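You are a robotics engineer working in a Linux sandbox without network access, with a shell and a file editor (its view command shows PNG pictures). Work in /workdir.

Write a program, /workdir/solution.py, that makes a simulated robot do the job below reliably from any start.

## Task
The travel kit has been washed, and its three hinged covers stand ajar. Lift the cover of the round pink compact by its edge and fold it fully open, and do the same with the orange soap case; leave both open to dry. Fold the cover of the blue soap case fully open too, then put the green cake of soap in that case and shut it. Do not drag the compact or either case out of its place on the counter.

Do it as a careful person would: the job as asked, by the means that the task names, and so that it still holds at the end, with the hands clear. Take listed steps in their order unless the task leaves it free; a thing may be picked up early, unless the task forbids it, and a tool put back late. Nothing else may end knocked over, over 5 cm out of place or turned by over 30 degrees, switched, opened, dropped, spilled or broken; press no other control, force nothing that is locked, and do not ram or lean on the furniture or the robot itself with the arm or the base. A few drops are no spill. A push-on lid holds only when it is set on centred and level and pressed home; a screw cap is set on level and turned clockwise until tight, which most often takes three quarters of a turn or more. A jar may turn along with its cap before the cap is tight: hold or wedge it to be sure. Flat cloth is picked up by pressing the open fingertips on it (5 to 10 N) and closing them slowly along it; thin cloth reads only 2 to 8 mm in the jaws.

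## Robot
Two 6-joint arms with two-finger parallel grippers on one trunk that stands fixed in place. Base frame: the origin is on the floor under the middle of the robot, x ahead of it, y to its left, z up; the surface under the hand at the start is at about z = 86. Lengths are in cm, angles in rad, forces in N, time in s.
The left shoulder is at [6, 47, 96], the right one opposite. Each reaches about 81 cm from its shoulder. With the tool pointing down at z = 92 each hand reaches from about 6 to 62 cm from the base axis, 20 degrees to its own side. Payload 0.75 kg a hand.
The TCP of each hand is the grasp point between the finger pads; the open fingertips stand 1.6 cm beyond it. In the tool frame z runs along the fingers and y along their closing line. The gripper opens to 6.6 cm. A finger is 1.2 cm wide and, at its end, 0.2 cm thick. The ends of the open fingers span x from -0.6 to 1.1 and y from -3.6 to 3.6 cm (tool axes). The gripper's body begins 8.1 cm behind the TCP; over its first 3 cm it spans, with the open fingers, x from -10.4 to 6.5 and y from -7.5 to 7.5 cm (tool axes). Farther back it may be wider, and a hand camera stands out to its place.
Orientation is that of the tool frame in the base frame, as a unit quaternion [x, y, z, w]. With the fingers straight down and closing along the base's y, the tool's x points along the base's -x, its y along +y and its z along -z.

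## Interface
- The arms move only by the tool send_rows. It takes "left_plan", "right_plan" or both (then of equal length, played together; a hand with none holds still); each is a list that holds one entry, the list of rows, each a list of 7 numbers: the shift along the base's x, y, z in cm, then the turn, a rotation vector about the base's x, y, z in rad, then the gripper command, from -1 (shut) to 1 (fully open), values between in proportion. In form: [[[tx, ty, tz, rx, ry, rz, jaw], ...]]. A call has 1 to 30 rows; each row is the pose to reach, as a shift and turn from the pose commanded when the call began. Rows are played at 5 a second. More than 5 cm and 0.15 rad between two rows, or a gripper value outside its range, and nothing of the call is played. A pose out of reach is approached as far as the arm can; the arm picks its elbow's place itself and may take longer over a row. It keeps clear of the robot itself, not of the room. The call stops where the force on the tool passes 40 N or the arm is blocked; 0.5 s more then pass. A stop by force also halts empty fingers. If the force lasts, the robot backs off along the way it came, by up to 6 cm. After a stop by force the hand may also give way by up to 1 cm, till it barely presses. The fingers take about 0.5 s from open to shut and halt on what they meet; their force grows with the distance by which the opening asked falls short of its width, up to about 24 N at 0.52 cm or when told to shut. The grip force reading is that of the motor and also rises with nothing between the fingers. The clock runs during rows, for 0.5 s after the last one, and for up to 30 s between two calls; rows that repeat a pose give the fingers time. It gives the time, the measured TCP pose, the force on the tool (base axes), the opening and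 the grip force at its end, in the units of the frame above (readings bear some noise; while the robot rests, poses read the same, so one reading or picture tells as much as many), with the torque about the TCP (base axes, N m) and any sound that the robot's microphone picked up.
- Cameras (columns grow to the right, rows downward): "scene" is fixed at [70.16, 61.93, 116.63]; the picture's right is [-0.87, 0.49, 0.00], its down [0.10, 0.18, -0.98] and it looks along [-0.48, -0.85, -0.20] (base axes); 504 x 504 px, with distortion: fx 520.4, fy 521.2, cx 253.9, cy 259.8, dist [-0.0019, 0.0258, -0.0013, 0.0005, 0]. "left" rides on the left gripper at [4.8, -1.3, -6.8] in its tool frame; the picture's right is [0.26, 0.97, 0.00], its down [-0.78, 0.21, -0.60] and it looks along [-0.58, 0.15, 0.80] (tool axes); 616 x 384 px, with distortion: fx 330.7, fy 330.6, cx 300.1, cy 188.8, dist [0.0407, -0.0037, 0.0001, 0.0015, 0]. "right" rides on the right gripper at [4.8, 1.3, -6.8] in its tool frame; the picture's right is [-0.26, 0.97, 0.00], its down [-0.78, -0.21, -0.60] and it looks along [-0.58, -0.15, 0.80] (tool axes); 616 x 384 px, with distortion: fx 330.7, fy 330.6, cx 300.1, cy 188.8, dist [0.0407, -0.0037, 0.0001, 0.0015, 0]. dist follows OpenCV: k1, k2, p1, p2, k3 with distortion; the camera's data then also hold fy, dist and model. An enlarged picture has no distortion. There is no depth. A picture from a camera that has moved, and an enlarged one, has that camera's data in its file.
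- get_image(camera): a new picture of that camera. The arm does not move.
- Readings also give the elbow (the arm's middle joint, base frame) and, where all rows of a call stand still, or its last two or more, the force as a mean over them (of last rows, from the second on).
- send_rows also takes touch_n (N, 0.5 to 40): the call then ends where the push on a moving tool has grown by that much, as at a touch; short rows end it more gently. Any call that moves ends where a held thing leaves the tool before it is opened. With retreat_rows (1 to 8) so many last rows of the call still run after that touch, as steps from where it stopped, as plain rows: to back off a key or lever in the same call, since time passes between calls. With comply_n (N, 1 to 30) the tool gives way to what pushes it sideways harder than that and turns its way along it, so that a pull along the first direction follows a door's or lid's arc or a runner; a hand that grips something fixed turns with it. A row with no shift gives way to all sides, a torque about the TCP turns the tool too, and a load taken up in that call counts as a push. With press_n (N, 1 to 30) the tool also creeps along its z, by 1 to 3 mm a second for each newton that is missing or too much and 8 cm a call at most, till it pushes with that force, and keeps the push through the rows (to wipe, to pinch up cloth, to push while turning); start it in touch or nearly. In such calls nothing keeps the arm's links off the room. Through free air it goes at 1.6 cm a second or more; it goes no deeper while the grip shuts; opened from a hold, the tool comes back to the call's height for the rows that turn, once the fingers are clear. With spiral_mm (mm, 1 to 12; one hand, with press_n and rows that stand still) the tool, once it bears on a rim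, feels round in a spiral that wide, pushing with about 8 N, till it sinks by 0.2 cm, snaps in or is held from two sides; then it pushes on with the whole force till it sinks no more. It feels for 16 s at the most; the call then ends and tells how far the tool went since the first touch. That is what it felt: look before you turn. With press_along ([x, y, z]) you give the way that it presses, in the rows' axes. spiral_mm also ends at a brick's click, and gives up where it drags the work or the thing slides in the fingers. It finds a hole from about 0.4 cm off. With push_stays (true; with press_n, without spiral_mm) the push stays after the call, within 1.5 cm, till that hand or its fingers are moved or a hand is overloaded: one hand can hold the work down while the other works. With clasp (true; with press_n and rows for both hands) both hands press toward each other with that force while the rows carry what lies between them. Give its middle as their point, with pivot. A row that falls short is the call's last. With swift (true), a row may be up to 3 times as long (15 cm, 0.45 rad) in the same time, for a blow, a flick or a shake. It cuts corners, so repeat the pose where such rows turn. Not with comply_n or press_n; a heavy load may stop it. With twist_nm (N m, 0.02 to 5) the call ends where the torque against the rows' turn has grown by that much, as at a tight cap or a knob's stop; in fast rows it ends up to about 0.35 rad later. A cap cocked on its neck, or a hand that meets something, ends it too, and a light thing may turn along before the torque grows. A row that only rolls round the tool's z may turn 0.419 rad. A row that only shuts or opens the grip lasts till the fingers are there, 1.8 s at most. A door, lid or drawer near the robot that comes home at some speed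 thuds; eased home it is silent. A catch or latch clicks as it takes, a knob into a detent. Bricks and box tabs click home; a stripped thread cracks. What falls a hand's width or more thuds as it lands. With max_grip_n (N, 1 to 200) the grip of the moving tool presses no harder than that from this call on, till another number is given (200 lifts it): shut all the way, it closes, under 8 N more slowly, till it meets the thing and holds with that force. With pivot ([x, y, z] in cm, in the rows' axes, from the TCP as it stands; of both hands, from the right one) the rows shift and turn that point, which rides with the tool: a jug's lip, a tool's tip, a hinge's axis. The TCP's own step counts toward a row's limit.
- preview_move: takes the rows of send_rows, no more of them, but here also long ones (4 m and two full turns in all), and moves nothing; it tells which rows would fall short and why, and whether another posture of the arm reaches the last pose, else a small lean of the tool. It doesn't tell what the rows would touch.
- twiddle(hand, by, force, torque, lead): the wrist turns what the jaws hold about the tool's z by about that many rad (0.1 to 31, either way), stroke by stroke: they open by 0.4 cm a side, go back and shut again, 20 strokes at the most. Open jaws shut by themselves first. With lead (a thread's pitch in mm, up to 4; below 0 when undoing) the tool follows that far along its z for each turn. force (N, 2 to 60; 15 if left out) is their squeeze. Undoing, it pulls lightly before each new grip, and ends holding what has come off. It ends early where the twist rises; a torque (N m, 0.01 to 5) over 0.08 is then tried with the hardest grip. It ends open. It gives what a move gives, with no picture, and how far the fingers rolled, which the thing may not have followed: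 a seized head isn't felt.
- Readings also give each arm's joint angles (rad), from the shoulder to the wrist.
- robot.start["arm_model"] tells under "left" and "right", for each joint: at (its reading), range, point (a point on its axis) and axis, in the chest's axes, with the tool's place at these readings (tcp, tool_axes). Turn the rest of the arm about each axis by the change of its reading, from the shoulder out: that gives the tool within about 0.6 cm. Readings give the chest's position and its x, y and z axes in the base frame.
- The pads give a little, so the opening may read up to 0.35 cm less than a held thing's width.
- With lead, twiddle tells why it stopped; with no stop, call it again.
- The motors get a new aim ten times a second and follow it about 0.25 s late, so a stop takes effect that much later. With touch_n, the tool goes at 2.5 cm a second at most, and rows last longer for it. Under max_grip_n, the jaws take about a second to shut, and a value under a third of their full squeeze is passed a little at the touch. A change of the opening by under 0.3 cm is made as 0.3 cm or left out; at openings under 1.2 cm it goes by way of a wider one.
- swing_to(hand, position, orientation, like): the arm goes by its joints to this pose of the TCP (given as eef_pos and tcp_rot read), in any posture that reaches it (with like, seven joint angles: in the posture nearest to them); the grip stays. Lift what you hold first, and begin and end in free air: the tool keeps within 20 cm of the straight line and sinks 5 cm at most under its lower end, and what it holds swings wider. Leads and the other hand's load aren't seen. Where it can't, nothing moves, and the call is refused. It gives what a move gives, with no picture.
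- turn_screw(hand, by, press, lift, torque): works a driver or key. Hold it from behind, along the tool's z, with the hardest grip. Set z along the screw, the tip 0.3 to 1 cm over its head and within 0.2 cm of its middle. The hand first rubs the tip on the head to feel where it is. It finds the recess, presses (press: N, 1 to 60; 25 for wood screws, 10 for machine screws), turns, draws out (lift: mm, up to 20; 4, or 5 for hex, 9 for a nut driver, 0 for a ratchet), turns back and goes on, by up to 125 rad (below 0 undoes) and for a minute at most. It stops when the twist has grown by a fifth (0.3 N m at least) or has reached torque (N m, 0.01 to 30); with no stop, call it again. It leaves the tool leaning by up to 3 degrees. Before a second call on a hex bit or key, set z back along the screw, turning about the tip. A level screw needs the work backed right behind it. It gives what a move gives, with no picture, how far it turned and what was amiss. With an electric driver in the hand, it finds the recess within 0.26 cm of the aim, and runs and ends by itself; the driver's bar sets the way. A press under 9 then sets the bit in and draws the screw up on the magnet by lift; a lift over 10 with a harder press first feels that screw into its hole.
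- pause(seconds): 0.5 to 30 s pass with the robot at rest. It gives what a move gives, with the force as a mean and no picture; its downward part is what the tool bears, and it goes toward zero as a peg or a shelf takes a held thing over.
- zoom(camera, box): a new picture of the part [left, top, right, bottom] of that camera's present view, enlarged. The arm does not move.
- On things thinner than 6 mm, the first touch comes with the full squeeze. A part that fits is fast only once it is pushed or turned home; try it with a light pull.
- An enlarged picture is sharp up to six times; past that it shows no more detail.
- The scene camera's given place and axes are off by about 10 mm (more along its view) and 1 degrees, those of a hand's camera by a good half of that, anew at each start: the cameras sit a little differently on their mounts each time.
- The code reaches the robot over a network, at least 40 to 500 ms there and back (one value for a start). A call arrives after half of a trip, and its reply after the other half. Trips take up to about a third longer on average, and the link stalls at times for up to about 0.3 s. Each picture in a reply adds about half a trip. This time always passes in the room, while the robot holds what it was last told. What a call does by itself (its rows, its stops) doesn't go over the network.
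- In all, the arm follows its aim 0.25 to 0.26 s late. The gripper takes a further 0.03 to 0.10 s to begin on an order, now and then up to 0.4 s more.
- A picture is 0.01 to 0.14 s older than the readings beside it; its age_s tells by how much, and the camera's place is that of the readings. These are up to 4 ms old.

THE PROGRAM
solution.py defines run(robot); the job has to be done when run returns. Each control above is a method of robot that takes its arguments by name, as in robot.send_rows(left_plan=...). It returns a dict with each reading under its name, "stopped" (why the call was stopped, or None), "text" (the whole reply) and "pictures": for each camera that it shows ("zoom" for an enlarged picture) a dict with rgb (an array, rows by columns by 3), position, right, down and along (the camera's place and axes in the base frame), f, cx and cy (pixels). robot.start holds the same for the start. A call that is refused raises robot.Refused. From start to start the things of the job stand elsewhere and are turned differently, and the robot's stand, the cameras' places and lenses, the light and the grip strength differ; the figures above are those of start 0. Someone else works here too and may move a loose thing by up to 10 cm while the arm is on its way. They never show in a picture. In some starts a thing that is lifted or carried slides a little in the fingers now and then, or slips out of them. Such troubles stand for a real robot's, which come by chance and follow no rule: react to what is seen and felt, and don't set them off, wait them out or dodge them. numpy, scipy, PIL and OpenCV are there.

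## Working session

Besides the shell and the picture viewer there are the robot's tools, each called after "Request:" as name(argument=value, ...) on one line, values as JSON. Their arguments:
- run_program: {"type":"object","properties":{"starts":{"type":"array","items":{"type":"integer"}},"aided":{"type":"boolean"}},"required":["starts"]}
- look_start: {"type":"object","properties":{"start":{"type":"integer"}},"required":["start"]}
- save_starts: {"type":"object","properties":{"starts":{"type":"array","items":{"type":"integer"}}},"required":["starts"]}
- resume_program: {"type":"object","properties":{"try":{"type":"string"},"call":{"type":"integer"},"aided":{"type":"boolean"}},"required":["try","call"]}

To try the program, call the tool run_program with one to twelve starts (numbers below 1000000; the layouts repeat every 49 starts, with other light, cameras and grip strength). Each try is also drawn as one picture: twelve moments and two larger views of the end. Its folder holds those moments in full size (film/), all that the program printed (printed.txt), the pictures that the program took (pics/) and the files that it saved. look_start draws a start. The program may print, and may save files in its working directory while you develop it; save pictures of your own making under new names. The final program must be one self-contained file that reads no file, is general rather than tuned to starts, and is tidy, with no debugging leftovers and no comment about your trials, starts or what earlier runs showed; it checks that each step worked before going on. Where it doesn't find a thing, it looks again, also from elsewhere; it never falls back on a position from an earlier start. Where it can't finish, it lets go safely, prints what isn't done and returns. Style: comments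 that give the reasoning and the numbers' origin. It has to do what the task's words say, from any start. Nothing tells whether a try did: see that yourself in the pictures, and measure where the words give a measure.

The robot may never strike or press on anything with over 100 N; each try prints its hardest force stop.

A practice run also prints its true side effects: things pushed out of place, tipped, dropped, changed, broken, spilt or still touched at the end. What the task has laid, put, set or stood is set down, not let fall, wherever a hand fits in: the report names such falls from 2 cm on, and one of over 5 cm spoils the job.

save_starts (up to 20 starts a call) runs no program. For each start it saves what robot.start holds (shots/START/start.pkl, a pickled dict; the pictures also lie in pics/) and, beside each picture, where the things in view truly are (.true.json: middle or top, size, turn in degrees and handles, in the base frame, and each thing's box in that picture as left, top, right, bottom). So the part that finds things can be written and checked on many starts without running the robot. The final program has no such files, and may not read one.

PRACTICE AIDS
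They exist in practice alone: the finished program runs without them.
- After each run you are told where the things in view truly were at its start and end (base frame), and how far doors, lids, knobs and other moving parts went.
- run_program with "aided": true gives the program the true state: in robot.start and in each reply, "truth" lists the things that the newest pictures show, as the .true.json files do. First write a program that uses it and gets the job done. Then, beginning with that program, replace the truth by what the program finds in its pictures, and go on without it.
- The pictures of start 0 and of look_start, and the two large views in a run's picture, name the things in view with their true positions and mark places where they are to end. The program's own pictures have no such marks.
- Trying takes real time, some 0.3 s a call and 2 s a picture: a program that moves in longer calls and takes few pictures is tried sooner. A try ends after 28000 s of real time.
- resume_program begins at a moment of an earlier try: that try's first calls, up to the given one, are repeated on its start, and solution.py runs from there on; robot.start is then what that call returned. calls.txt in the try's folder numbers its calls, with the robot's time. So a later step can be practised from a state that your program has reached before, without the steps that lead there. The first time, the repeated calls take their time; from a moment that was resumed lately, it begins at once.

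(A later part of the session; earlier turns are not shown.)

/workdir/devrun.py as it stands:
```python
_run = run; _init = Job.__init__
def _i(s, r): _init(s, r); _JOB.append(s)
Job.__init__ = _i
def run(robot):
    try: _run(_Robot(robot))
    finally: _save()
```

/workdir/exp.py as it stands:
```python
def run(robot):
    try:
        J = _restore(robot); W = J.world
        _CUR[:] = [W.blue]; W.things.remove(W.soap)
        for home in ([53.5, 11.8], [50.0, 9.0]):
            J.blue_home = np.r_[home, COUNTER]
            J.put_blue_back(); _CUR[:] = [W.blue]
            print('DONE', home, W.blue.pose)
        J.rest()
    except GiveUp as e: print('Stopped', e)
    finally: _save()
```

Request:
run_program(starts=[416,417,418,419,422,423,424,426,427])

```text
start 416: the program ran to its end; ended at 374 s after 188 calls; force stops 0; side effects: none; picture: runs/064_start416/film.png
truly, at the start (base frame, cm): compact lid middle [43.0, -15.0, 90.0], turned to 50.0 degrees (shut 0.0, open 125.0); soap case lid middle [45.0, 3.3, 91.5], turned to 29.8 degrees (shut 0.0, open 130.0); soap case lid middle [32.2, 18.0, 91.5], turned to 29.8 degrees (shut 0.0, open 130.0); cake of soap middle [23.9, -9.4, 87.3], turned 84.0 degrees; soap case middle [44.7, 3.9, 87.6], turned -156.0 degrees; soap case middle [31.5, 18.0, 87.6], turned -90.0 degrees; powder compact middle [41.5, -15.0, 86.5], turned -90.0 degrees; press stud middle [51.6, 26.5, 86.7], turned -96.0 degrees; press stud middle [51.5, 29.2, 86.7], turned -100.0 degrees; press stud middle [54.1, 26.6, 86.7], turned -91.0 degrees; stud tray middle [53.9, 28.0, 86.7], turned -90.0 degrees; press stud middle [51.8, 31.8, 86.7], turned -88.0 degrees; press stud middle [54.1, 29.4, 86.7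], turned -100.0 degrees; measuring jug middle [51.3, -40.0, 93.2], turned -60.0 degrees; press stud middle [54.2, 31.9, 86.7], turned -99.0 degrees; dosing cup middle [61.4, -24.0, 89.0], turned 0.0 degrees
truly, at the end (base frame, cm): compact lid middle [47.1, -14.8, 89.8], turned to 125.0 degrees (shut 0.0, open 125.0); soap case lid middle [44.6, 3.4, 89.8], turned to -0.0 degrees (shut 0.0, open 130.0); soap case lid middle [37.4, 17.9, 91.6], turned to 130.0 degrees (shut 0.0, open 130.0); cake of soap middle [44.5, 3.0, 87.7], turned 24.0 degrees; soap case middle [44.6, 3.3, 87.6], turned -154.0 degrees; measuring jug middle [51.3, -40.0, 93.2], turned -60.0 degrees; folded glasses middle [48.4, -62.0, 88.1], turned -85.0 degrees; soap case middle [31.4, 18.0, 87.6], turned -91.0 degrees; press stud middle [51.6, 26.5, 86.7], turned -96.0 degrees; stud tray middle [53.9, 28.0, 86.7], turned -90.0 degrees; press stud middle [54.1, 26.6, 86.7], turned -91.0 degrees
truly, parts that move: compact lid turns from 0 (shut) to 125 (open) degrees: 50 at the start, 49.9 to 125 on the way, 125 at the end; soap case lid turns from 0 (shut) to 130 (open) degrees: 29.8 at the start, 29.8 to 60.9 on the way, 60.9 at the end; soap case lid turns from 0 (shut) to 130 (open) degrees: 29.8 at the start, 29.8 to 29.8 on the way, 29.8 at the end; platform top drawer slides from 0 (shut) to 346 (open) mm: 0 at the start, 0 to 0 on the way, 0 at the end; soap case lid turns from 0 (shut) to 130 (open) degrees: 29.8 at the start, 29.8 to 29.8 on the way, 29.8 at the end; soap case lid turns from 0 (shut) to 130 (open) degrees: 50 at the start, 50 to 60.7 on the way, 60.7 at the end; soap case lid turns from 0 (shut) to 130 (open) degrees: 60.7 at the start, 60.7 to 60.7 on the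 way, 60.7 at the end; soap case lid turns from 0 (shut) to 130 (open) degrees: 71.2 at the start, 71.2 to 130 on the way, 130 at the end

start 417: the program ran to its end; ended at 91 s after 43 calls; force stops 0; side effects: none; picture: runs/064_start417/film.png
truly, at the start (base frame, cm): compact lid middle [46.5, -14.0, 90.0], turned to 50.0 degrees (shut 0.0, open 125.0); soap case lid middle [56.1, 0.8, 91.5], turned to 29.8 degrees (shut 0.0, open 130.0); soap case lid middle [35.7, 19.0, 91.5], turned to 29.8 degrees (shut 0.0, open 130.0); cake of soap middle [38.4, -1.1, 87.3], turned 120.0 degrees; soap case middle [56.4, 1.4, 87.6], turned 153.0 degrees; soap case middle [35.0, 19.0, 87.6], turned -90.0 degrees; folded glasses middle [51.9, -61.0, 88.1], turned -85.0 degrees; silver bangle middle [52.9, -77.0, 86.6], turned 0.0 degrees; press stud middle [51.6, 31.5, 86.7], turned -96.0 degrees; press stud middle [51.5, 34.2, 86.7], turned -100.0 degrees; press stud middle [54.1, 31.6, 86.7], turned -91.0 degrees; stud tray middle [53.9, 33.0, 86.7], turned -90.0 degrees; press stud middle [54.1, 34.4, 86.7], turned -100.0 degrees; soaking bowl middle [56.9, -95.0, 90.0], turned -90.0 degrees; cleaner start button middle [67.3, -80.0, 88.6], slid to -0.0 (shut 0.0, open 0.3); powder compact middle [45.0, -14.0, 86.5], turned -90.0 degrees
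truly, at the end (base frame, cm): compact lid middle [50.7, -13.5, 89.8], turned to 125.0 degrees (shut 0.0, open 125.0); soap case lid middle [56.1, 0.8, 91.5], turned to 29.8 degrees (shut 0.0, open 130.0); soap case lid middle [35.7, 19.0, 91.5], turned to 29.8 degrees (shut 0.0, open 130.0); cake of soap middle [38.4, -1.1, 87.3], turned 120.0 degrees; soap case middle [56.4, 1.4, 87.6], turned 153.0 degrees; measuring jug middle [54.9, -39.1, 93.2], turned -60.0 degrees; thread spool middle [50.9, 54.0, 88.6], turned 0.0 degrees; tailor chalk middle [49.9, 45.9, 86.3], turned 20.0 degrees; folded glasses middle [51.9, -61.0, 88.1], turned -85.0 degrees; press stud middle [51.6, 31.5, 86.7], turned -96.0 degrees; soap case middle [35.0, 19.0, 87.6], turned -90.0 degrees; stud tray middle [53.9, 33.0, 86.7], turned -90.0 degrees; thread spool middle [58.9, 55.0, 88.6], turned 0.0 degrees; bobbin middle [58.9, 48.0, 86.6], turned 0.0 degrees
truly, parts that move: compact lid turns from 0 (shut) to 125 (open) degrees: 50 at the start, 49.9 to 125 on the way, 125 at the end; soap case lid turns from 0 (shut) to 130 (open) degrees: 29.8 at the start, 29.8 to 29.8 on the way, 29.8 at the end; soap case lid turns from 0 (shut) to 130 (open) degrees: 29.8 at the start, 29.8 to 29.8 on the way, 29.8 at the end; cleaner start button slides from 0 (shut) to 3 (open) mm: -0 at the start, -0 to -0 on the way, -0 at the end; platform top drawer slides from 0 (shut) to 346 (open) mm: 0 at the start, 0 to 0 on the way, 0 at the end; platform third drawer slides from 0 (shut) to 346 (open) mm: 0 at the start, 0 to 0 on the way, 0 at the end; peg jaw turns from 0 (shut) to 22 (open) degrees: -0 at the start, -0 to -0 on the way, -0 at the end
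Stopped: no hand can get at the orange case. Not done: opening the orange case, opening the blue case, putting the soap in, shutting the blue case, checking the open covers, checking the blue case's place.

start 418: the program ran to its end; ended at 454 s after 217 calls; force stops 0; side effects: none; picture: runs/064_start418/film.png
truly, at the start (base frame, cm): compact lid middle [50.4, -15.0, 90.0], turned to 50.0 degrees (shut 0.0, open 125.0); soap case lid middle [60.4, 2.4, 91.5], turned to 29.8 degrees (shut 0.0, open 130.0); soap case lid middle [39.6, 18.0, 91.5], turned to 29.8 degrees (shut 0.0, open 130.0); cake of soap middle [39.9, -10.8, 87.3], turned -2.0 degrees; soap case middle [60.5, 3.1, 87.6], turned 172.0 degrees; soap case middle [38.9, 18.0, 87.6], turned -90.0 degrees; folded glasses middle [55.8, -62.0, 88.1], turned -85.0 degrees; press stud middle [51.6, 26.5, 86.7], turned -96.0 degrees; press stud middle [51.5, 29.2, 86.7], turned -100.0 degrees; silver bangle middle [56.8, -78.0, 86.6], turned 0.0 degrees; press stud middle [54.1, 26.6, 86.7], turned -91.0 degrees; press stud middle [51.8, 31.8, 86.7], turned -88.0 degrees; stud tray middle [53.9, 28.0, 86.7], turned -90.0 degrees; press stud middle [54.1, 29.4, 86.7], turned -100.0 degrees; press stud middle [54.2, 31.9, 86.7], turned -99.0 degrees; press lever middle [67.7, 19.0, 114.3], turned to -0.0 degrees (shut 0.0, open 38.0)
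truly, at the end (base frame, cm): compact lid middle [54.7, -14.9, 89.8], turned to 125.0 degrees (shut 0.0, open 125.0); soap case lid middle [60.4, 2.5, 89.8], turned to -0.0 degrees (shut 0.0, open 130.0); soap case lid middle [44.9, 18.3, 91.6], turned to 130.0 degrees (shut 0.0, open 130.0); cake of soap middle [60.3, 2.1, 87.7], turned 172.0 degrees; soap case middle [60.4, 2.5, 87.6], turned 172.0 degrees; measuring jug middle [58.8, -40.0, 93.2], turned -60.0 degrees; press stud middle [51.5, 29.2, 86.7], turned -100.0 degrees; folded glasses middle [55.8, -62.0, 88.1], turned -85.0 degrees; soap case middle [38.9, 18.2, 87.6], turned -90.0 degrees; press stud middle [51.6, 26.5, 86.7], turned -96.0 degrees; stud tray middle [53.9, 28.0, 86.7], turned -90.0 degrees; press stud middle [54.1, 26.6, 86.7], turned -91.0 degrees
truly, parts that move: compact lid turns from 0 (shut) to 125 (open) degrees: 50 at the start, 49.9 to 125 on the way, 125 at the end; soap case lid turns from 0 (shut) to 130 (open) degrees: 29.8 at the start, 29.8 to 29.8 on the way, 29.8 at the end; soap case lid turns from 0 (shut) to 130 (open) degrees: 29.8 at the start, 29.8 to 61.3 on the way, 61.3 at the end; press lever turns from 0 (shut) to 38 (open) degrees: -0 at the start, -0 to -0 on the way, -0 at the end; cleaner start button slides from 0 (shut) to 3 (open) mm: -0 at the start, -0 to -0 on the way, -0 at the end; platform top drawer slides from 0 (shut) to 346 (open) mm: 0 at the start, 0 to 0 on the way, 0 at the end; press ram slides from 0 (shut) to 38 (open) mm: 0 at the start, 0 to 0 on the way, 0 at the end; soap case lid turns from 0 (shut) to 130 (open) degrees: 61.3 at the start, 61.3 to 61.3 on the way, 61.3 at the end

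start 419: the program ran to its end; ended at 392 s after 186 calls; force stops 0; side effects: none; picture: runs/064_start419/film.png
truly, at the start (base frame, cm): compact lid middle [46.5, -3.7, 90.0], turned to 50.0 degrees (shut 0.0, open 125.0); soap case lid middle [38.0, 12.2, 91.5], turned to 29.8 degrees (shut 0.0, open 130.0); soap case lid middle [35.7, 29.3, 91.5], turned to 29.8 degrees (shut 0.0, open 130.0); cake of soap middle [23.1, 5.6, 87.3], turned -177.0 degrees; soap case middle [37.8, 11.5, 87.6], turned -15.0 degrees; powder compact middle [45.0, -3.7, 86.5], turned -90.0 degrees; soap case middle [35.0, 29.3, 87.6], turned -90.0 degrees; press stud middle [51.6, 26.5, 86.7], turned -96.0 degrees; press stud middle [51.5, 29.2, 86.7], turned -100.0 degrees; press stud middle [51.8, 31.8, 86.7], turned -88.0 degrees; measuring jug middle [54.9, -28.8, 93.2], turned -60.0 degrees; press stud middle [54.1, 26.6, 86.7], turned -91.0 degrees; stud tray middle [53.9, 28.0, 86.7], turned -90.0 degrees; press stud middle [54.1, 29.4, 86.7], turned -100.0 degrees; press lever middle [67.7, 19.0, 114.3], turned to -0.0 degrees (shut 0.0, open 38.0); press stud middle [54.2, 31.9, 86.7], turned -99.0 degrees
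truly, at the end (base frame, cm): compact lid middle [50.7, -3.3, 89.8], turned to 125.0 degrees (shut 0.0, open 125.0); soap case lid middle [38.0, 11.6, 89.8], turned to -0.0 degrees (shut 0.0, open 130.0); soap case lid middle [40.7, 29.3, 91.6], turned to 130.0 degrees (shut 0.0, open 130.0); cake of soap middle [38.1, 11.8, 87.7], turned 165.0 degrees; soap case middle [38.0, 11.6, 87.6], turned -15.0 degrees; soap case middle [34.7, 29.3, 87.6], turned -90.0 degrees; folded glasses middle [51.9, -50.7, 88.1], turned -85.0 degrees; measuring jug middle [54.9, -28.8, 93.2], turned -60.0 degrees; press stud middle [54.2, 31.9, 86.7], turned -99.0 degrees; silver bangle middle [52.9, -66.7, 86.6], turned 0.0 degrees; stud tray middle [53.9, 28.0, 86.7], turned -90.0 degrees
truly, parts that move: compact lid turns from 0 (shut) to 125 (open) degrees: 50 at the start, 49.9 to 125 on the way, 125 at the end; soap case lid turns from 0 (shut) to 130 (open) degrees: 29.8 at the start, 29.8 to 29.8 on the way, 29.8 at the end; soap case lid turns from 0 (shut) to 130 (open) degrees: 29.8 at the start, 29.8 to 130 on the way, 130 at the end; press lever turns from 0 (shut) to 38 (open) degrees: -0 at the start, -0 to -0 on the way, -0 at the end; platform top drawer slides from 0 (shut) to 346 (open) mm: 0 at the start, 0 to 0 on the way, 0 at the end; soap case lid turns from 0 (shut) to 130 (open) degrees: 29.8 at the start, 29.8 to 130 on the way, 130 at the end; soap case lid turns from 0 (shut) to 130 (open) degrees: 29.8 at the start, 29.8 to 29.8 on the way, 29.8 at the end; soap case lid turns from 0 (shut) to 130 (open) degrees: 51 at the start, 51 to 61.3 on the way, 61.3 at the end

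start 422: the program ran to its end; ended at 407 s after 193 calls; force stops 0; side effects: none; picture: runs/064_start422/film.png
truly, at the start (base frame, cm): compact lid middle [35.3, -25.0, 90.0], turned to 50.0 degrees (shut 0.0, open 125.0); soap case lid middle [37.8, -1.3, 91.5], turned to 29.8 degrees (shut 0.0, open 130.0); soap case lid middle [24.5, 8.0, 91.5], turned to 29.8 degrees (shut 0.0, open 130.0); cake of soap middle [25.1, -8.1, 87.3], turned -103.0 degrees; soap case middle [37.4, -0.7, 87.6], turned -149.0 degrees; soap case middle [23.8, 8.0, 87.6], turned -90.0 degrees; powder compact middle [33.8, -25.0, 86.5], turned -90.0 degrees; press stud middle [51.6, 16.5, 86.7], turned -96.0 degrees; press stud middle [51.5, 19.2, 86.7], turned -100.0 degrees; dosing cup middle [53.7, -34.0, 89.0], turned 0.0 degrees; press stud middle [51.8, 21.8, 86.7], turned -88.0 degrees; press stud middle [54.1, 16.6, 86.7], turned -91.0 degrees; stud tray middle [53.9, 18.0, 86.7], turned -90.0 degrees; press stud middle [54.1, 19.4, 86.7], turned -100.0 degrees; press stud middle [54.2, 21.9, 86.7], turned -99.0 degrees; measuring jug middle [43.7, -50.0, 93.2], turned -60.0 degrees
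truly, at the end (base frame, cm): compact lid middle [39.4, -25.4, 89.8], turned to 125.0 degrees (shut 0.0, open 125.0); soap case lid middle [37.2, -1.2, 89.8], turned to -0.0 degrees (shut 0.0, open 130.0); soap case lid middle [29.7, 7.9, 91.6], turned to 130.0 degrees (shut 0.0, open 130.0); cake of soap middle [37.0, -1.2, 87.7], turned -151.0 degrees; soap case middle [37.2, -1.2, 87.6], turned -150.0 degrees; measuring jug middle [43.7, -50.0, 93.2], turned -60.0 degrees; thimble middle [48.9, 45.0, 87.1], turned 0.0 degrees; thread spool middle [50.9, 39.0, 88.6], turned 0.0 degrees; powder compact middle [33.7, -24.9, 86.5], turned -95.0 degrees; leather tab middle [51.9, 55.0, 86.2], turned -86.0 degrees; folded glasses middle [40.7, -72.0, 88.1], turned -85.0 degrees; dosing cup middle [53.7, -34.0, 89.0], turned 0.0 degrees; tailor chalk middle [49.9, 30.9, 86.3], turned 20.0 degrees; press stud middle [51.8, 21.8, 86.7], turned -88.0 degrees
truly, parts that move: compact lid turns from 0 (shut) to 125 (open) degrees: 50 at the start, 49.9 to 125 on the way, 125 at the end; soap case lid turns from 0 (shut) to 130 (open) degrees: 29.8 at the start, 29.8 to 29.8 on the way, 29.8 at the end; soap case lid turns from 0 (shut) to 130 (open) degrees: 29.8 at the start, 29.8 to 29.8 on the way, 29.8 at the end; platform top drawer slides from 0 (shut) to 346 (open) mm: 0 at the start, 0 to 0 on the way, 0 at the end; soap case lid turns from 0 (shut) to 130 (open) degrees: 29.8 at the start, 29.8 to 29.8 on the way, 29.8 at the end; soap case lid turns from 0 (shut) to 130 (open) degrees: 50.5 at the start, 50.5 to 50.5 on the way, 50.5 at the end; soap case lid turns from 0 (shut) to 130 (open) degrees: 57.8 at the start, 57.8 to 66.7 on the way, 66.7 at the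 end; soap case lid turns from 0 (shut) to 130 (open) degrees: 66.7 at the start, 66.7 to 66.7 on the way, 66.7 at the end

start 423: the program ran to its end; ended at 480 s after 203 calls; force stops 0; side effects: none; picture: runs/064_start423/film.png
truly, at the start (base frame, cm): compact lid middle [46.5, -4.8, 90.0], turned to 50.0 degrees (shut 0.0, open 125.0); soap case lid middle [52.1, 10.8, 91.5], turned to 29.8 degrees (shut 0.0, open 130.0); soap case lid middle [35.7, 28.2, 91.5], turned to 29.8 degrees (shut 0.0, open 130.0); cake of soap middle [33.0, 7.1, 87.3], turned -73.0 degrees; soap case middle [51.9, 10.1, 87.6], turned -20.0 degrees; powder compact middle [45.0, -4.8, 86.5], turned -90.0 degrees; soap case middle [35.0, 28.2, 87.6], turned -90.0 degrees; press stud middle [51.6, 26.5, 86.7], turned -96.0 degrees; press stud middle [51.5, 29.2, 86.7], turned -100.0 degrees; press stud middle [54.1, 26.6, 86.7], turned -91.0 degrees; press stud middle [51.8, 31.8, 86.7], turned -88.0 degrees; stud tray middle [53.9, 28.0, 86.7], turned -90.0 degrees; press stud middle [54.1, 29.4, 86.7], turned -100.0 degrees; press stud middle [54.2, 31.9, 86.7], turned -99.0 degrees; measuring jug middle [54.9, -29.8, 93.2], turned -60.0 degrees; dosing cup middle [64.9, -13.8, 89.0], turned 0.0 degrees
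truly, at the end (base frame, cm): compact lid middle [50.8, -4.8, 89.8], turned to 124.3 degrees (shut 0.0, open 125.0); soap case lid middle [51.8, 10.3, 89.8], turned to -0.0 degrees (shut 0.0, open 130.0); soap case lid middle [41.0, 28.3, 91.6], turned to 130.0 degrees (shut 0.0, open 130.0); cake of soap middle [51.9, 10.4, 87.7], turned -21.0 degrees; soap case middle [51.8, 10.3, 87.6], turned -22.0 degrees; soap case middle [35.0, 28.3, 87.6], turned -90.0 degrees; folded glasses middle [51.9, -51.8, 88.1], turned -85.0 degrees; measuring jug middle [54.9, -29.8, 93.2], turned -60.0 degrees; press stud middle [51.8, 31.8, 86.7], turned -88.0 degrees; press stud middle [51.5, 29.2, 86.7], turned -100.0 degrees; press stud middle [54.2, 31.9, 86.7], turned -99.0 degrees; press stud middle [51.6, 26.5, 86.7], turned -96.0 degrees; press stud middle [54.1, 29.4, 86.7], turned -100.0 degrees; silver bangle middle [52.9, -67.8, 86.6], turned 0.0 degrees; stud tray middle [53.9, 28.0, 86.7], turned -90.0 degrees; press stud middle [54.1, 26.6, 86.7], turned -91.0 degrees
truly, parts that move: compact lid turns from 0 (shut) to 125 (open) degrees: 50 at the start, 49.9 to 124.3 on the way, 124.3 at the end; soap case lid turns from 0 (shut) to 130 (open) degrees: 29.8 at the start, 29.8 to 29.8 on the way, 29.8 at the end; soap case lid turns from 0 (shut) to 130 (open) degrees: 29.8 at the start, 29.8 to 60.6 on the way, 60.6 at the end; peg jaw turns from 0 (shut) to 22 (open) degrees: -0 at the start, -0 to -0 on the way, -0 at the end; soap case lid turns from 0 (shut) to 130 (open) degrees: 29.8 at the start, 29.8 to 29.8 on the way, 29.8 at the end; soap case lid turns from 0 (shut) to 130 (open) degrees: 29.8 at the start, 29.8 to 29.8 on the way, 29.8 at the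 end; soap case lid turns from 0 (shut) to 130 (open) degrees: 49.8 at the start, 49.8 to 56.6 on the way, 56.6 at the end; soap case lid turns from 0 (shut) to 130 (open) degrees: 60.6 at the start, 60.6 to 60.6 on the way, 60.6 at the end

start 424: the program ran to its end; ended at 389 s after 184 calls; force stops 0; side effects: none; picture: runs/064_start424/film.png
truly, at the start (base frame, cm): compact lid middle [46.5, -9.6, 90.0], turned to 50.0 degrees (shut 0.0, open 125.0); soap case lid middle [37.5, 12.1, 91.5], turned to 29.8 degrees (shut 0.0, open 130.0); soap case lid middle [35.7, 23.4, 91.5], turned to 29.8 degrees (shut 0.0, open 130.0); cake of soap middle [31.7, -7.5, 87.3], turned -50.0 degrees; soap case middle [37.6, 12.8, 87.6], turned 174.0 degrees; folded glasses middle [51.9, -56.6, 88.1], turned -85.0 degrees; soap case middle [35.0, 23.4, 87.6], turned -90.0 degrees; silver bangle middle [52.9, -72.6, 86.6], turned 0.0 degrees; press stud middle [51.6, 21.5, 86.7], turned -96.0 degrees; press stud middle [51.5, 24.2, 86.7], turned -100.0 degrees; press stud middle [51.8, 26.8, 86.7], turned -88.0 degrees; press stud middle [54.1, 21.6, 86.7], turned -91.0 degrees; stud tray middle [53.9, 23.0, 86.7], turned -90.0 degrees; press stud middle [54.1, 24.4, 86.7], turned -100.0 degrees; press stud middle [54.2, 26.9, 86.7], turned -99.0 degrees; tailor chalk middle [49.9, 35.9, 86.3], turned 20.0 degrees
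truly, at the end (base frame, cm): compact lid middle [50.8, -9.2, 89.8], turned to 125.0 degrees (shut 0.0, open 125.0); soap case lid middle [37.4, 12.5, 89.8], turned to -0.0 degrees (shut 0.0, open 130.0); soap case lid middle [40.6, 23.3, 91.6], turned to 130.0 degrees (shut 0.0, open 130.0); cake of soap middle [37.3, 12.6, 87.7], turned -9.0 degrees; soap case middle [37.4, 12.5, 87.6], turned 170.0 degrees; folded glasses middle [51.9, -56.6, 88.1], turned -85.0 degrees; measuring jug middle [54.9, -34.6, 93.2], turned -60.0 degrees; soap case middle [34.6, 23.4, 87.6], turned -90.0 degrees; press stud middle [51.8, 26.8, 86.7], turned -88.0 degrees; press stud middle [54.2, 26.9, 86.7], turned -99.0 degrees
truly, parts that move: compact lid turns from 0 (shut) to 125 (open) degrees: 50 at the start, 49.9 to 125 on the way, 125 at the end; soap case lid turns from 0 (shut) to 130 (open) degrees: 29.8 at the start, 29.8 to 29.8 on the way, 29.8 at the end; soap case lid turns from 0 (shut) to 130 (open) degrees: 29.8 at the start, 29.8 to 29.8 on the way, 29.8 at the end; dispenser lever turns from 0 (shut) to 25 (open) degrees: -0 at the start, -0 to -0 on the way, -0 at the end; cleaner start button slides from 0 (shut) to 3 (open) mm: -0 at the start, -0 to -0 on the way, -0 at the end; press lever turns from 0 (shut) to 38 (open) degrees: -0 at the start, -0 to -0 on the way, -0 at the end; platform top drawer slides from 0 (shut) to 346 (open) mm: 0 at the start, 0 to 0 on the way, 0 at the end; peg jaw turns from 0 (shut) to 22 (open) degrees: -0 at the start, -0 to -0 on the way, -0 at the end

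start 426: the program ran to its end; ended at 442 s after 198 calls; force stops 0; side effects: none; picture: runs/064_start426/film.png
truly, at the start (base frame, cm): compact lid middle [46.5, -4.9, 90.0], turned to 50.0 degrees (shut 0.0, open 125.0); soap case lid middle [54.7, 16.0, 91.5], turned to 29.8 degrees (shut 0.0, open 130.0); soap case lid middle [35.7, 28.1, 91.5], turned to 29.8 degrees (shut 0.0, open 130.0); cake of soap middle [33.9, 0.1, 87.3], turned -117.0 degrees; soap case middle [54.8, 15.3, 87.6], turned 5.0 degrees; silver bangle middle [52.9, -67.9, 86.6], turned 0.0 degrees; folded glasses middle [51.9, -51.9, 88.1], turned -85.0 degrees; soap case middle [35.0, 28.1, 87.6], turned -90.0 degrees; press stud middle [51.6, 26.5, 86.7], turned -96.0 degrees; press stud middle [51.5, 29.2, 86.7], turned -100.0 degrees; press stud middle [51.8, 31.8, 86.7], turned -88.0 degrees; press stud middle [54.1, 26.6, 86.7], turned -91.0 degrees; stud tray middle [53.9, 28.0, 86.7], turned -90.0 degrees; press stud middle [54.1, 29.4, 86.7], turned -100.0 degrees; press stud middle [54.2, 31.9, 86.7], turned -99.0 degrees; tailor chalk middle [49.9, 40.9, 86.3], turned 20.0 degrees
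truly, at the end (base frame, cm): compact lid middle [50.8, -4.7, 89.8], turned to 124.9 degrees (shut 0.0, open 125.0); soap case lid middle [54.6, 15.3, 89.8], turned to -0.0 degrees (shut 0.0, open 130.0); soap case lid middle [40.9, 28.0, 91.6], turned to 130.0 degrees (shut 0.0, open 130.0); cake of soap middle [54.4, 15.5, 87.7], turned 1.0 degrees; soap case middle [54.6, 15.3, 87.6], turned 4.0 degrees; soap case middle [34.9, 28.1, 87.6], turned -91.0 degrees; folded glasses middle [51.9, -51.9, 88.1], turned -85.0 degrees; tailor chalk middle [49.9, 40.9, 86.3], turned 20.0 degrees; measuring jug middle [54.9, -30.0, 93.2], turned -60.0 degrees; press stud middle [51.8, 31.8, 86.7], turned -88.0 degrees; press stud middle [51.5, 29.2, 86.7], turned -100.0 degrees; press stud middle [54.2, 31.9, 86.7], turned -99.0 degrees; press stud middle [51.6, 26.5, 86.7], turned -96.0 degrees; press stud middle [54.1, 29.4, 86.7], turned -100.0 degrees; stud tray middle [53.9, 28.0, 86.7], turned -90.0 degrees; silver bangle middle [52.9, -67.9, 86.6], turned 0.0 degrees
truly, parts that move: compact lid turns from 0 (shut) to 125 (open) degrees: 50 at the start, 49.9 to 125 on the way, 124.9 at the end; soap case lid turns from 0 (shut) to 130 (open) degrees: 29.8 at the start, 29.8 to 29.8 on the way, 29.8 at the end; soap case lid turns from 0 (shut) to 130 (open) degrees: 29.8 at the start, 29.8 to 56.3 on the way, 56.3 at the end; cleaner start button slides from 0 (shut) to 3 (open) mm: -0 at the start, -0 to -0 on the way, -0 at the end; dispenser lever turns from 0 (shut) to 25 (open) degrees: -0 at the start, -0 to -0 on the way, -0 at the end; platform top drawer slides from 0 (shut) to 346 (open) mm: 0 at the start, 0 to 0 on the way, 0 at the end; peg jaw turns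 from 0 (shut) to 22 (open) degrees: -0 at the start, -0 to -0 on the way, -0 at the end; soap case lid turns from 0 (shut) to 130 (open) degrees: 29.8 at the start, 29.8 to 130 on the way, 130 at the end

start 427: the program ran to its end; ended at 308 s after 117 calls; force stops 0; side effects: soap case was pushed out of place; soap case is still touched; picture: runs/064_start427/film.png
truly, at the start (base frame, cm): compact lid middle [34.3, -25.0, 90.0], turned to 50.0 degrees (shut 0.0, open 125.0); soap case lid middle [41.3, -3.8, 91.5], turned to 29.8 degrees (shut 0.0, open 130.0); soap case lid middle [23.5, 8.0, 91.5], turned to 29.9 degrees (shut 0.0, open 130.0); cake of soap middle [31.3, -15.2, 87.3], turned -82.0 degrees; soap case middle [40.8, -3.3, 87.6], turned -136.0 degrees; soap case middle [22.8, 8.0, 87.6], turned -90.0 degrees; powder compact middle [32.8, -25.0, 86.5], turned -90.0 degrees; press stud middle [51.6, 16.5, 86.7], turned -96.0 degrees; press stud middle [51.5, 19.2, 86.7], turned -100.0 degrees; press stud middle [51.8, 21.8, 86.7], turned -88.0 degrees; press stud middle [54.1, 16.6, 86.7], turned -91.0 degrees; stud tray middle [53.9, 18.0, 86.7], turned -90.0 degrees; press stud middle [54.1, 19.4, 86.7], turned -100.0 degrees; press stud middle [54.2, 21.9, 86.7], turned -99.0 degrees; tailor chalk middle [49.9, 30.9, 86.3], turned 20.0 degrees; dosing cup middle [52.7, -34.0, 89.0], turned 0.0 degrees
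truly, at the end (base frame, cm): compact lid middle [38.6, -25.1, 89.8], turned to 125.0 degrees (shut 0.0, open 125.0); soap case lid middle [41.3, -3.8, 91.5], turned to 29.8 degrees (shut 0.0, open 130.0); soap case lid middle [28.2, 52.2, 117.1], turned to 99.6 degrees (shut 0.0, open 130.0); cake of soap middle [31.3, -15.2, 87.3], turned -82.0 degrees; soap case middle [40.8, -3.3, 87.6], turned -136.0 degrees; soap case middle [27.4, 47.1, 112.8], turned -3.0 degrees; measuring jug middle [42.7, -50.0, 93.2], turned -60.0 degrees; thimble middle [48.9, 45.0, 87.1], turned 0.0 degrees; thread spool middle [50.9, 39.0, 88.6], turned 0.0 degrees; powder compact middle [32.9, -25.0, 86.5], turned -92.0 degrees; leather tab middle [51.9, 55.0, 86.2], turned -86.0 degrees; folded glasses middle [39.7, -72.0, 88.1], turned -85.0 degrees; dosing cup middle [52.7, -34.0, 89.0], turned 0.0 degrees; tailor chalk middle [49.9, 30.9, 86.3], turned 20.0 degrees; thread spool middle [58.9, 40.0, 88.6], turned 0.0 degrees; leather tab middle [58.9, 56.0, 86.2], turned -86.0 degrees
truly, parts that move: compact lid turns from 0 (shut) to 125 (open) degrees: 50 at the start, 49.9 to 125 on the way, 125 at the end; soap case lid turns from 0 (shut) to 130 (open) degrees: 29.8 at the start, 29.8 to 29.8 on the way, 29.8 at the end; soap case lid turns from 0 (shut) to 130 (open) degrees: 29.9 at the start, 29.8 to 29.9 on the way, 29.8 at the end; platform top drawer slides from 0 (shut) to 346 (open) mm: 0 at the start, 0 to 0 on the way, 0 at the end; soap case lid turns from 0 (shut) to 130 (open) degrees: 52.6 at the start, 52.6 to 52.6 on the way, 52.6 at the end; soap case lid turns from 0 (shut) to 130 (open) degrees: 60.5 at the start, 60.5 to 69.4 on the way, 69.4 at the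 end; soap case lid turns from 0 (shut) to 130 (open) degrees: 63.7 at the start, 63.7 to 63.7 on the way, 63.7 at the end; soap case lid turns from 0 (shut) to 130 (open) degrees: 69.7 at the start, 69.7 to 69.7 on the way, 69.7 at the end
Stopped: the orange case is nowhere to be seen. Not done: opening the orange case, opening the blue case, putting the soap in, shutting the blue case, checking the open covers, checking the blue case's place.
```

View /workdir/runs/064_start427/film.png

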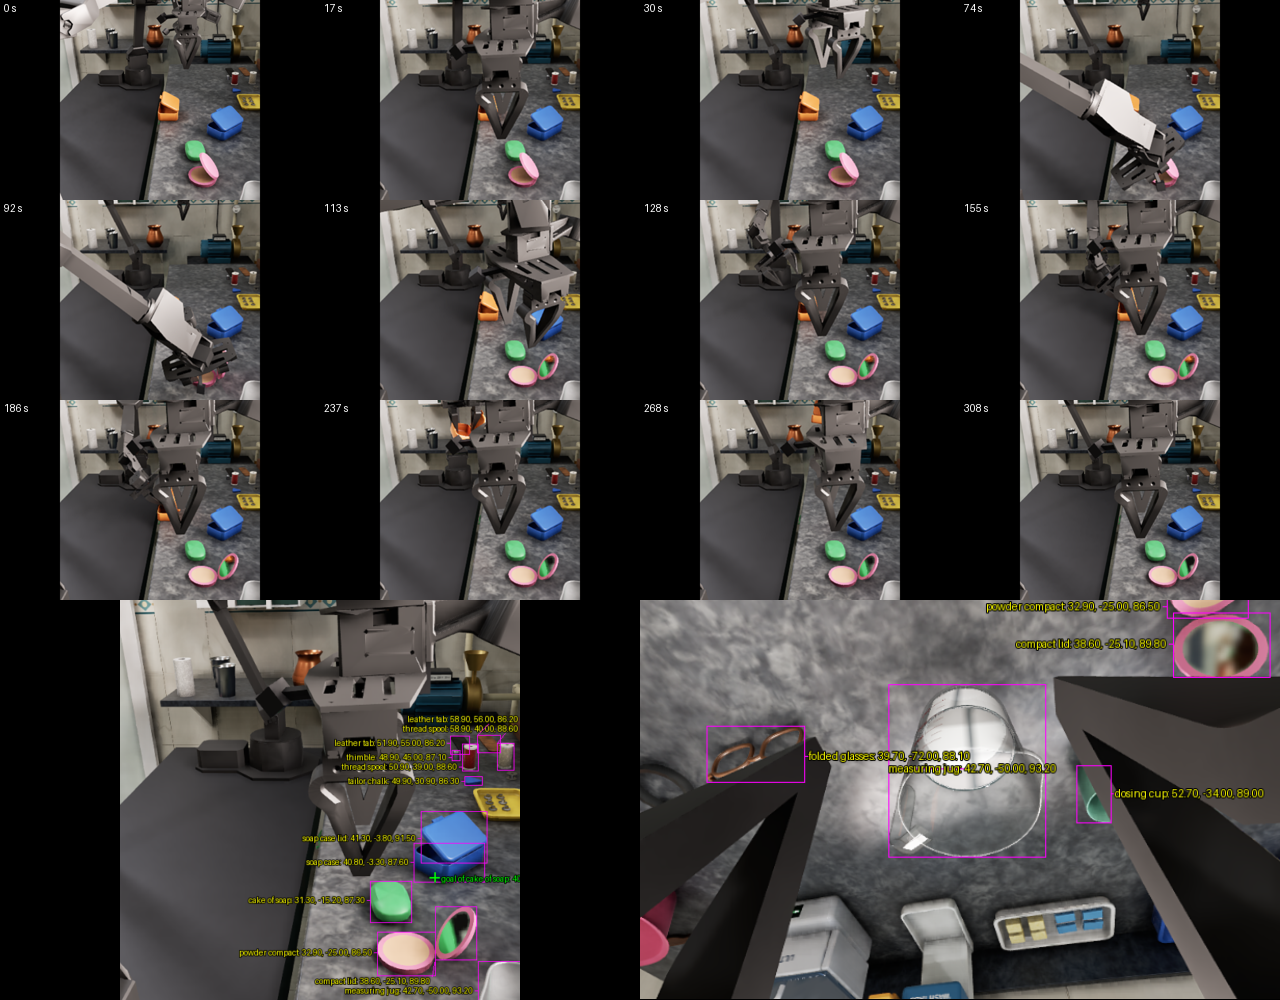

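```bash
cd /workdir; ls; wc -l src/*.py; cat build.sh
```

```text
ba.py
ba2.py
brief.sh
build.sh
calib_fing.py
calib_shape.py
clutter.py
col.py
dev.py
devrun.py
ed.py
exp.py
exp_full.py
exp_soap.py
exp_var.py
fing.pkl
fing.py
geo.py
hist.py
kin.py
lay.py
layouts.pkl
lg.py
lib0.py
meas.pkl
mont.py
pics
plot.py
probe.py
reach.py
runs
search.py
search2.py
search3.py
shape.pkl
short.sh
shots
sm.py
solution.py
solution_050.py
solution_055.py
solution_060.py
src
src_bak_1230
src_bak_1230b
src_bak_1230c
src_bak_1230d
start0
summ.py
t1.py
t2.py
t3.py
t4.py
t5.py
t6.py
t7.py
t78.py
t8.py
ta1.py
ta2.py
talt.py
taudit.py
tc.py
tcol.py
tcontact.py
tcov.py
tcov2.py
tdraw.py
tearly.py
tearly2.py
texit.py
tfall.py
tfam.py
tfind.py
tfind2.py
tforce.py
thigh.py
tj.py
tk.py
tl18.py
tl48.py
tlag.py
tlow.py
tmoved.py
tone.py
top.py
topt.py
tpath.py
tplan.py
tplan2.py
tq.py
tq2.py
troom.py
troom2.py
troute.py
troutes.py
ts5.py
ts6.py
ts7.py
ts8.py
ts9.py
tsearch.py
tsearch2.py
tself.py
tself2.py
tself3.py
tself4.py
tshift.py
tshut.py
tshut2.py
tsoap.py
tsoap2.py
tstroke.py
tsunk.py
tused.py
tv.py
tview.py
twhy.py
v
vis0.py
  166 src/10_base.py
  149 src/20_things.py
  262 src/30_vision.py
  212 src/40_world.py
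  246 src/50_arm.py
   43 src/55_plan.py
  106 src/60_open.py
  238 src/62_soap.py
   61 src/64_shut.py
  358 src/70_job.py
 1841 total
#!/bin/bash
# ./build.sh exp [run call] : core + hooks + exp.py (+ state of that run at that call); ./build.sh dev : core + hooks ; ./build.sh : final
cd /workdir
case "$1" in
exp) cat src/*.py dev.py exp.py > solution.py
  [ -n "$2" ] && python3 -c "
import pickle,base64;print('_CALL=$3;_STATE=%r'%base64.b64encode(pickle.load(open('runs/$2/snap.pkl','rb'))[$3]))" >> solution.py;;
dev) cat src/*.py dev.py devrun.py > solution.py;;
*) cat src/*.py > solution.py;;
esac
python3 -m py_compile solution.py && rm -rf __pycache__
```

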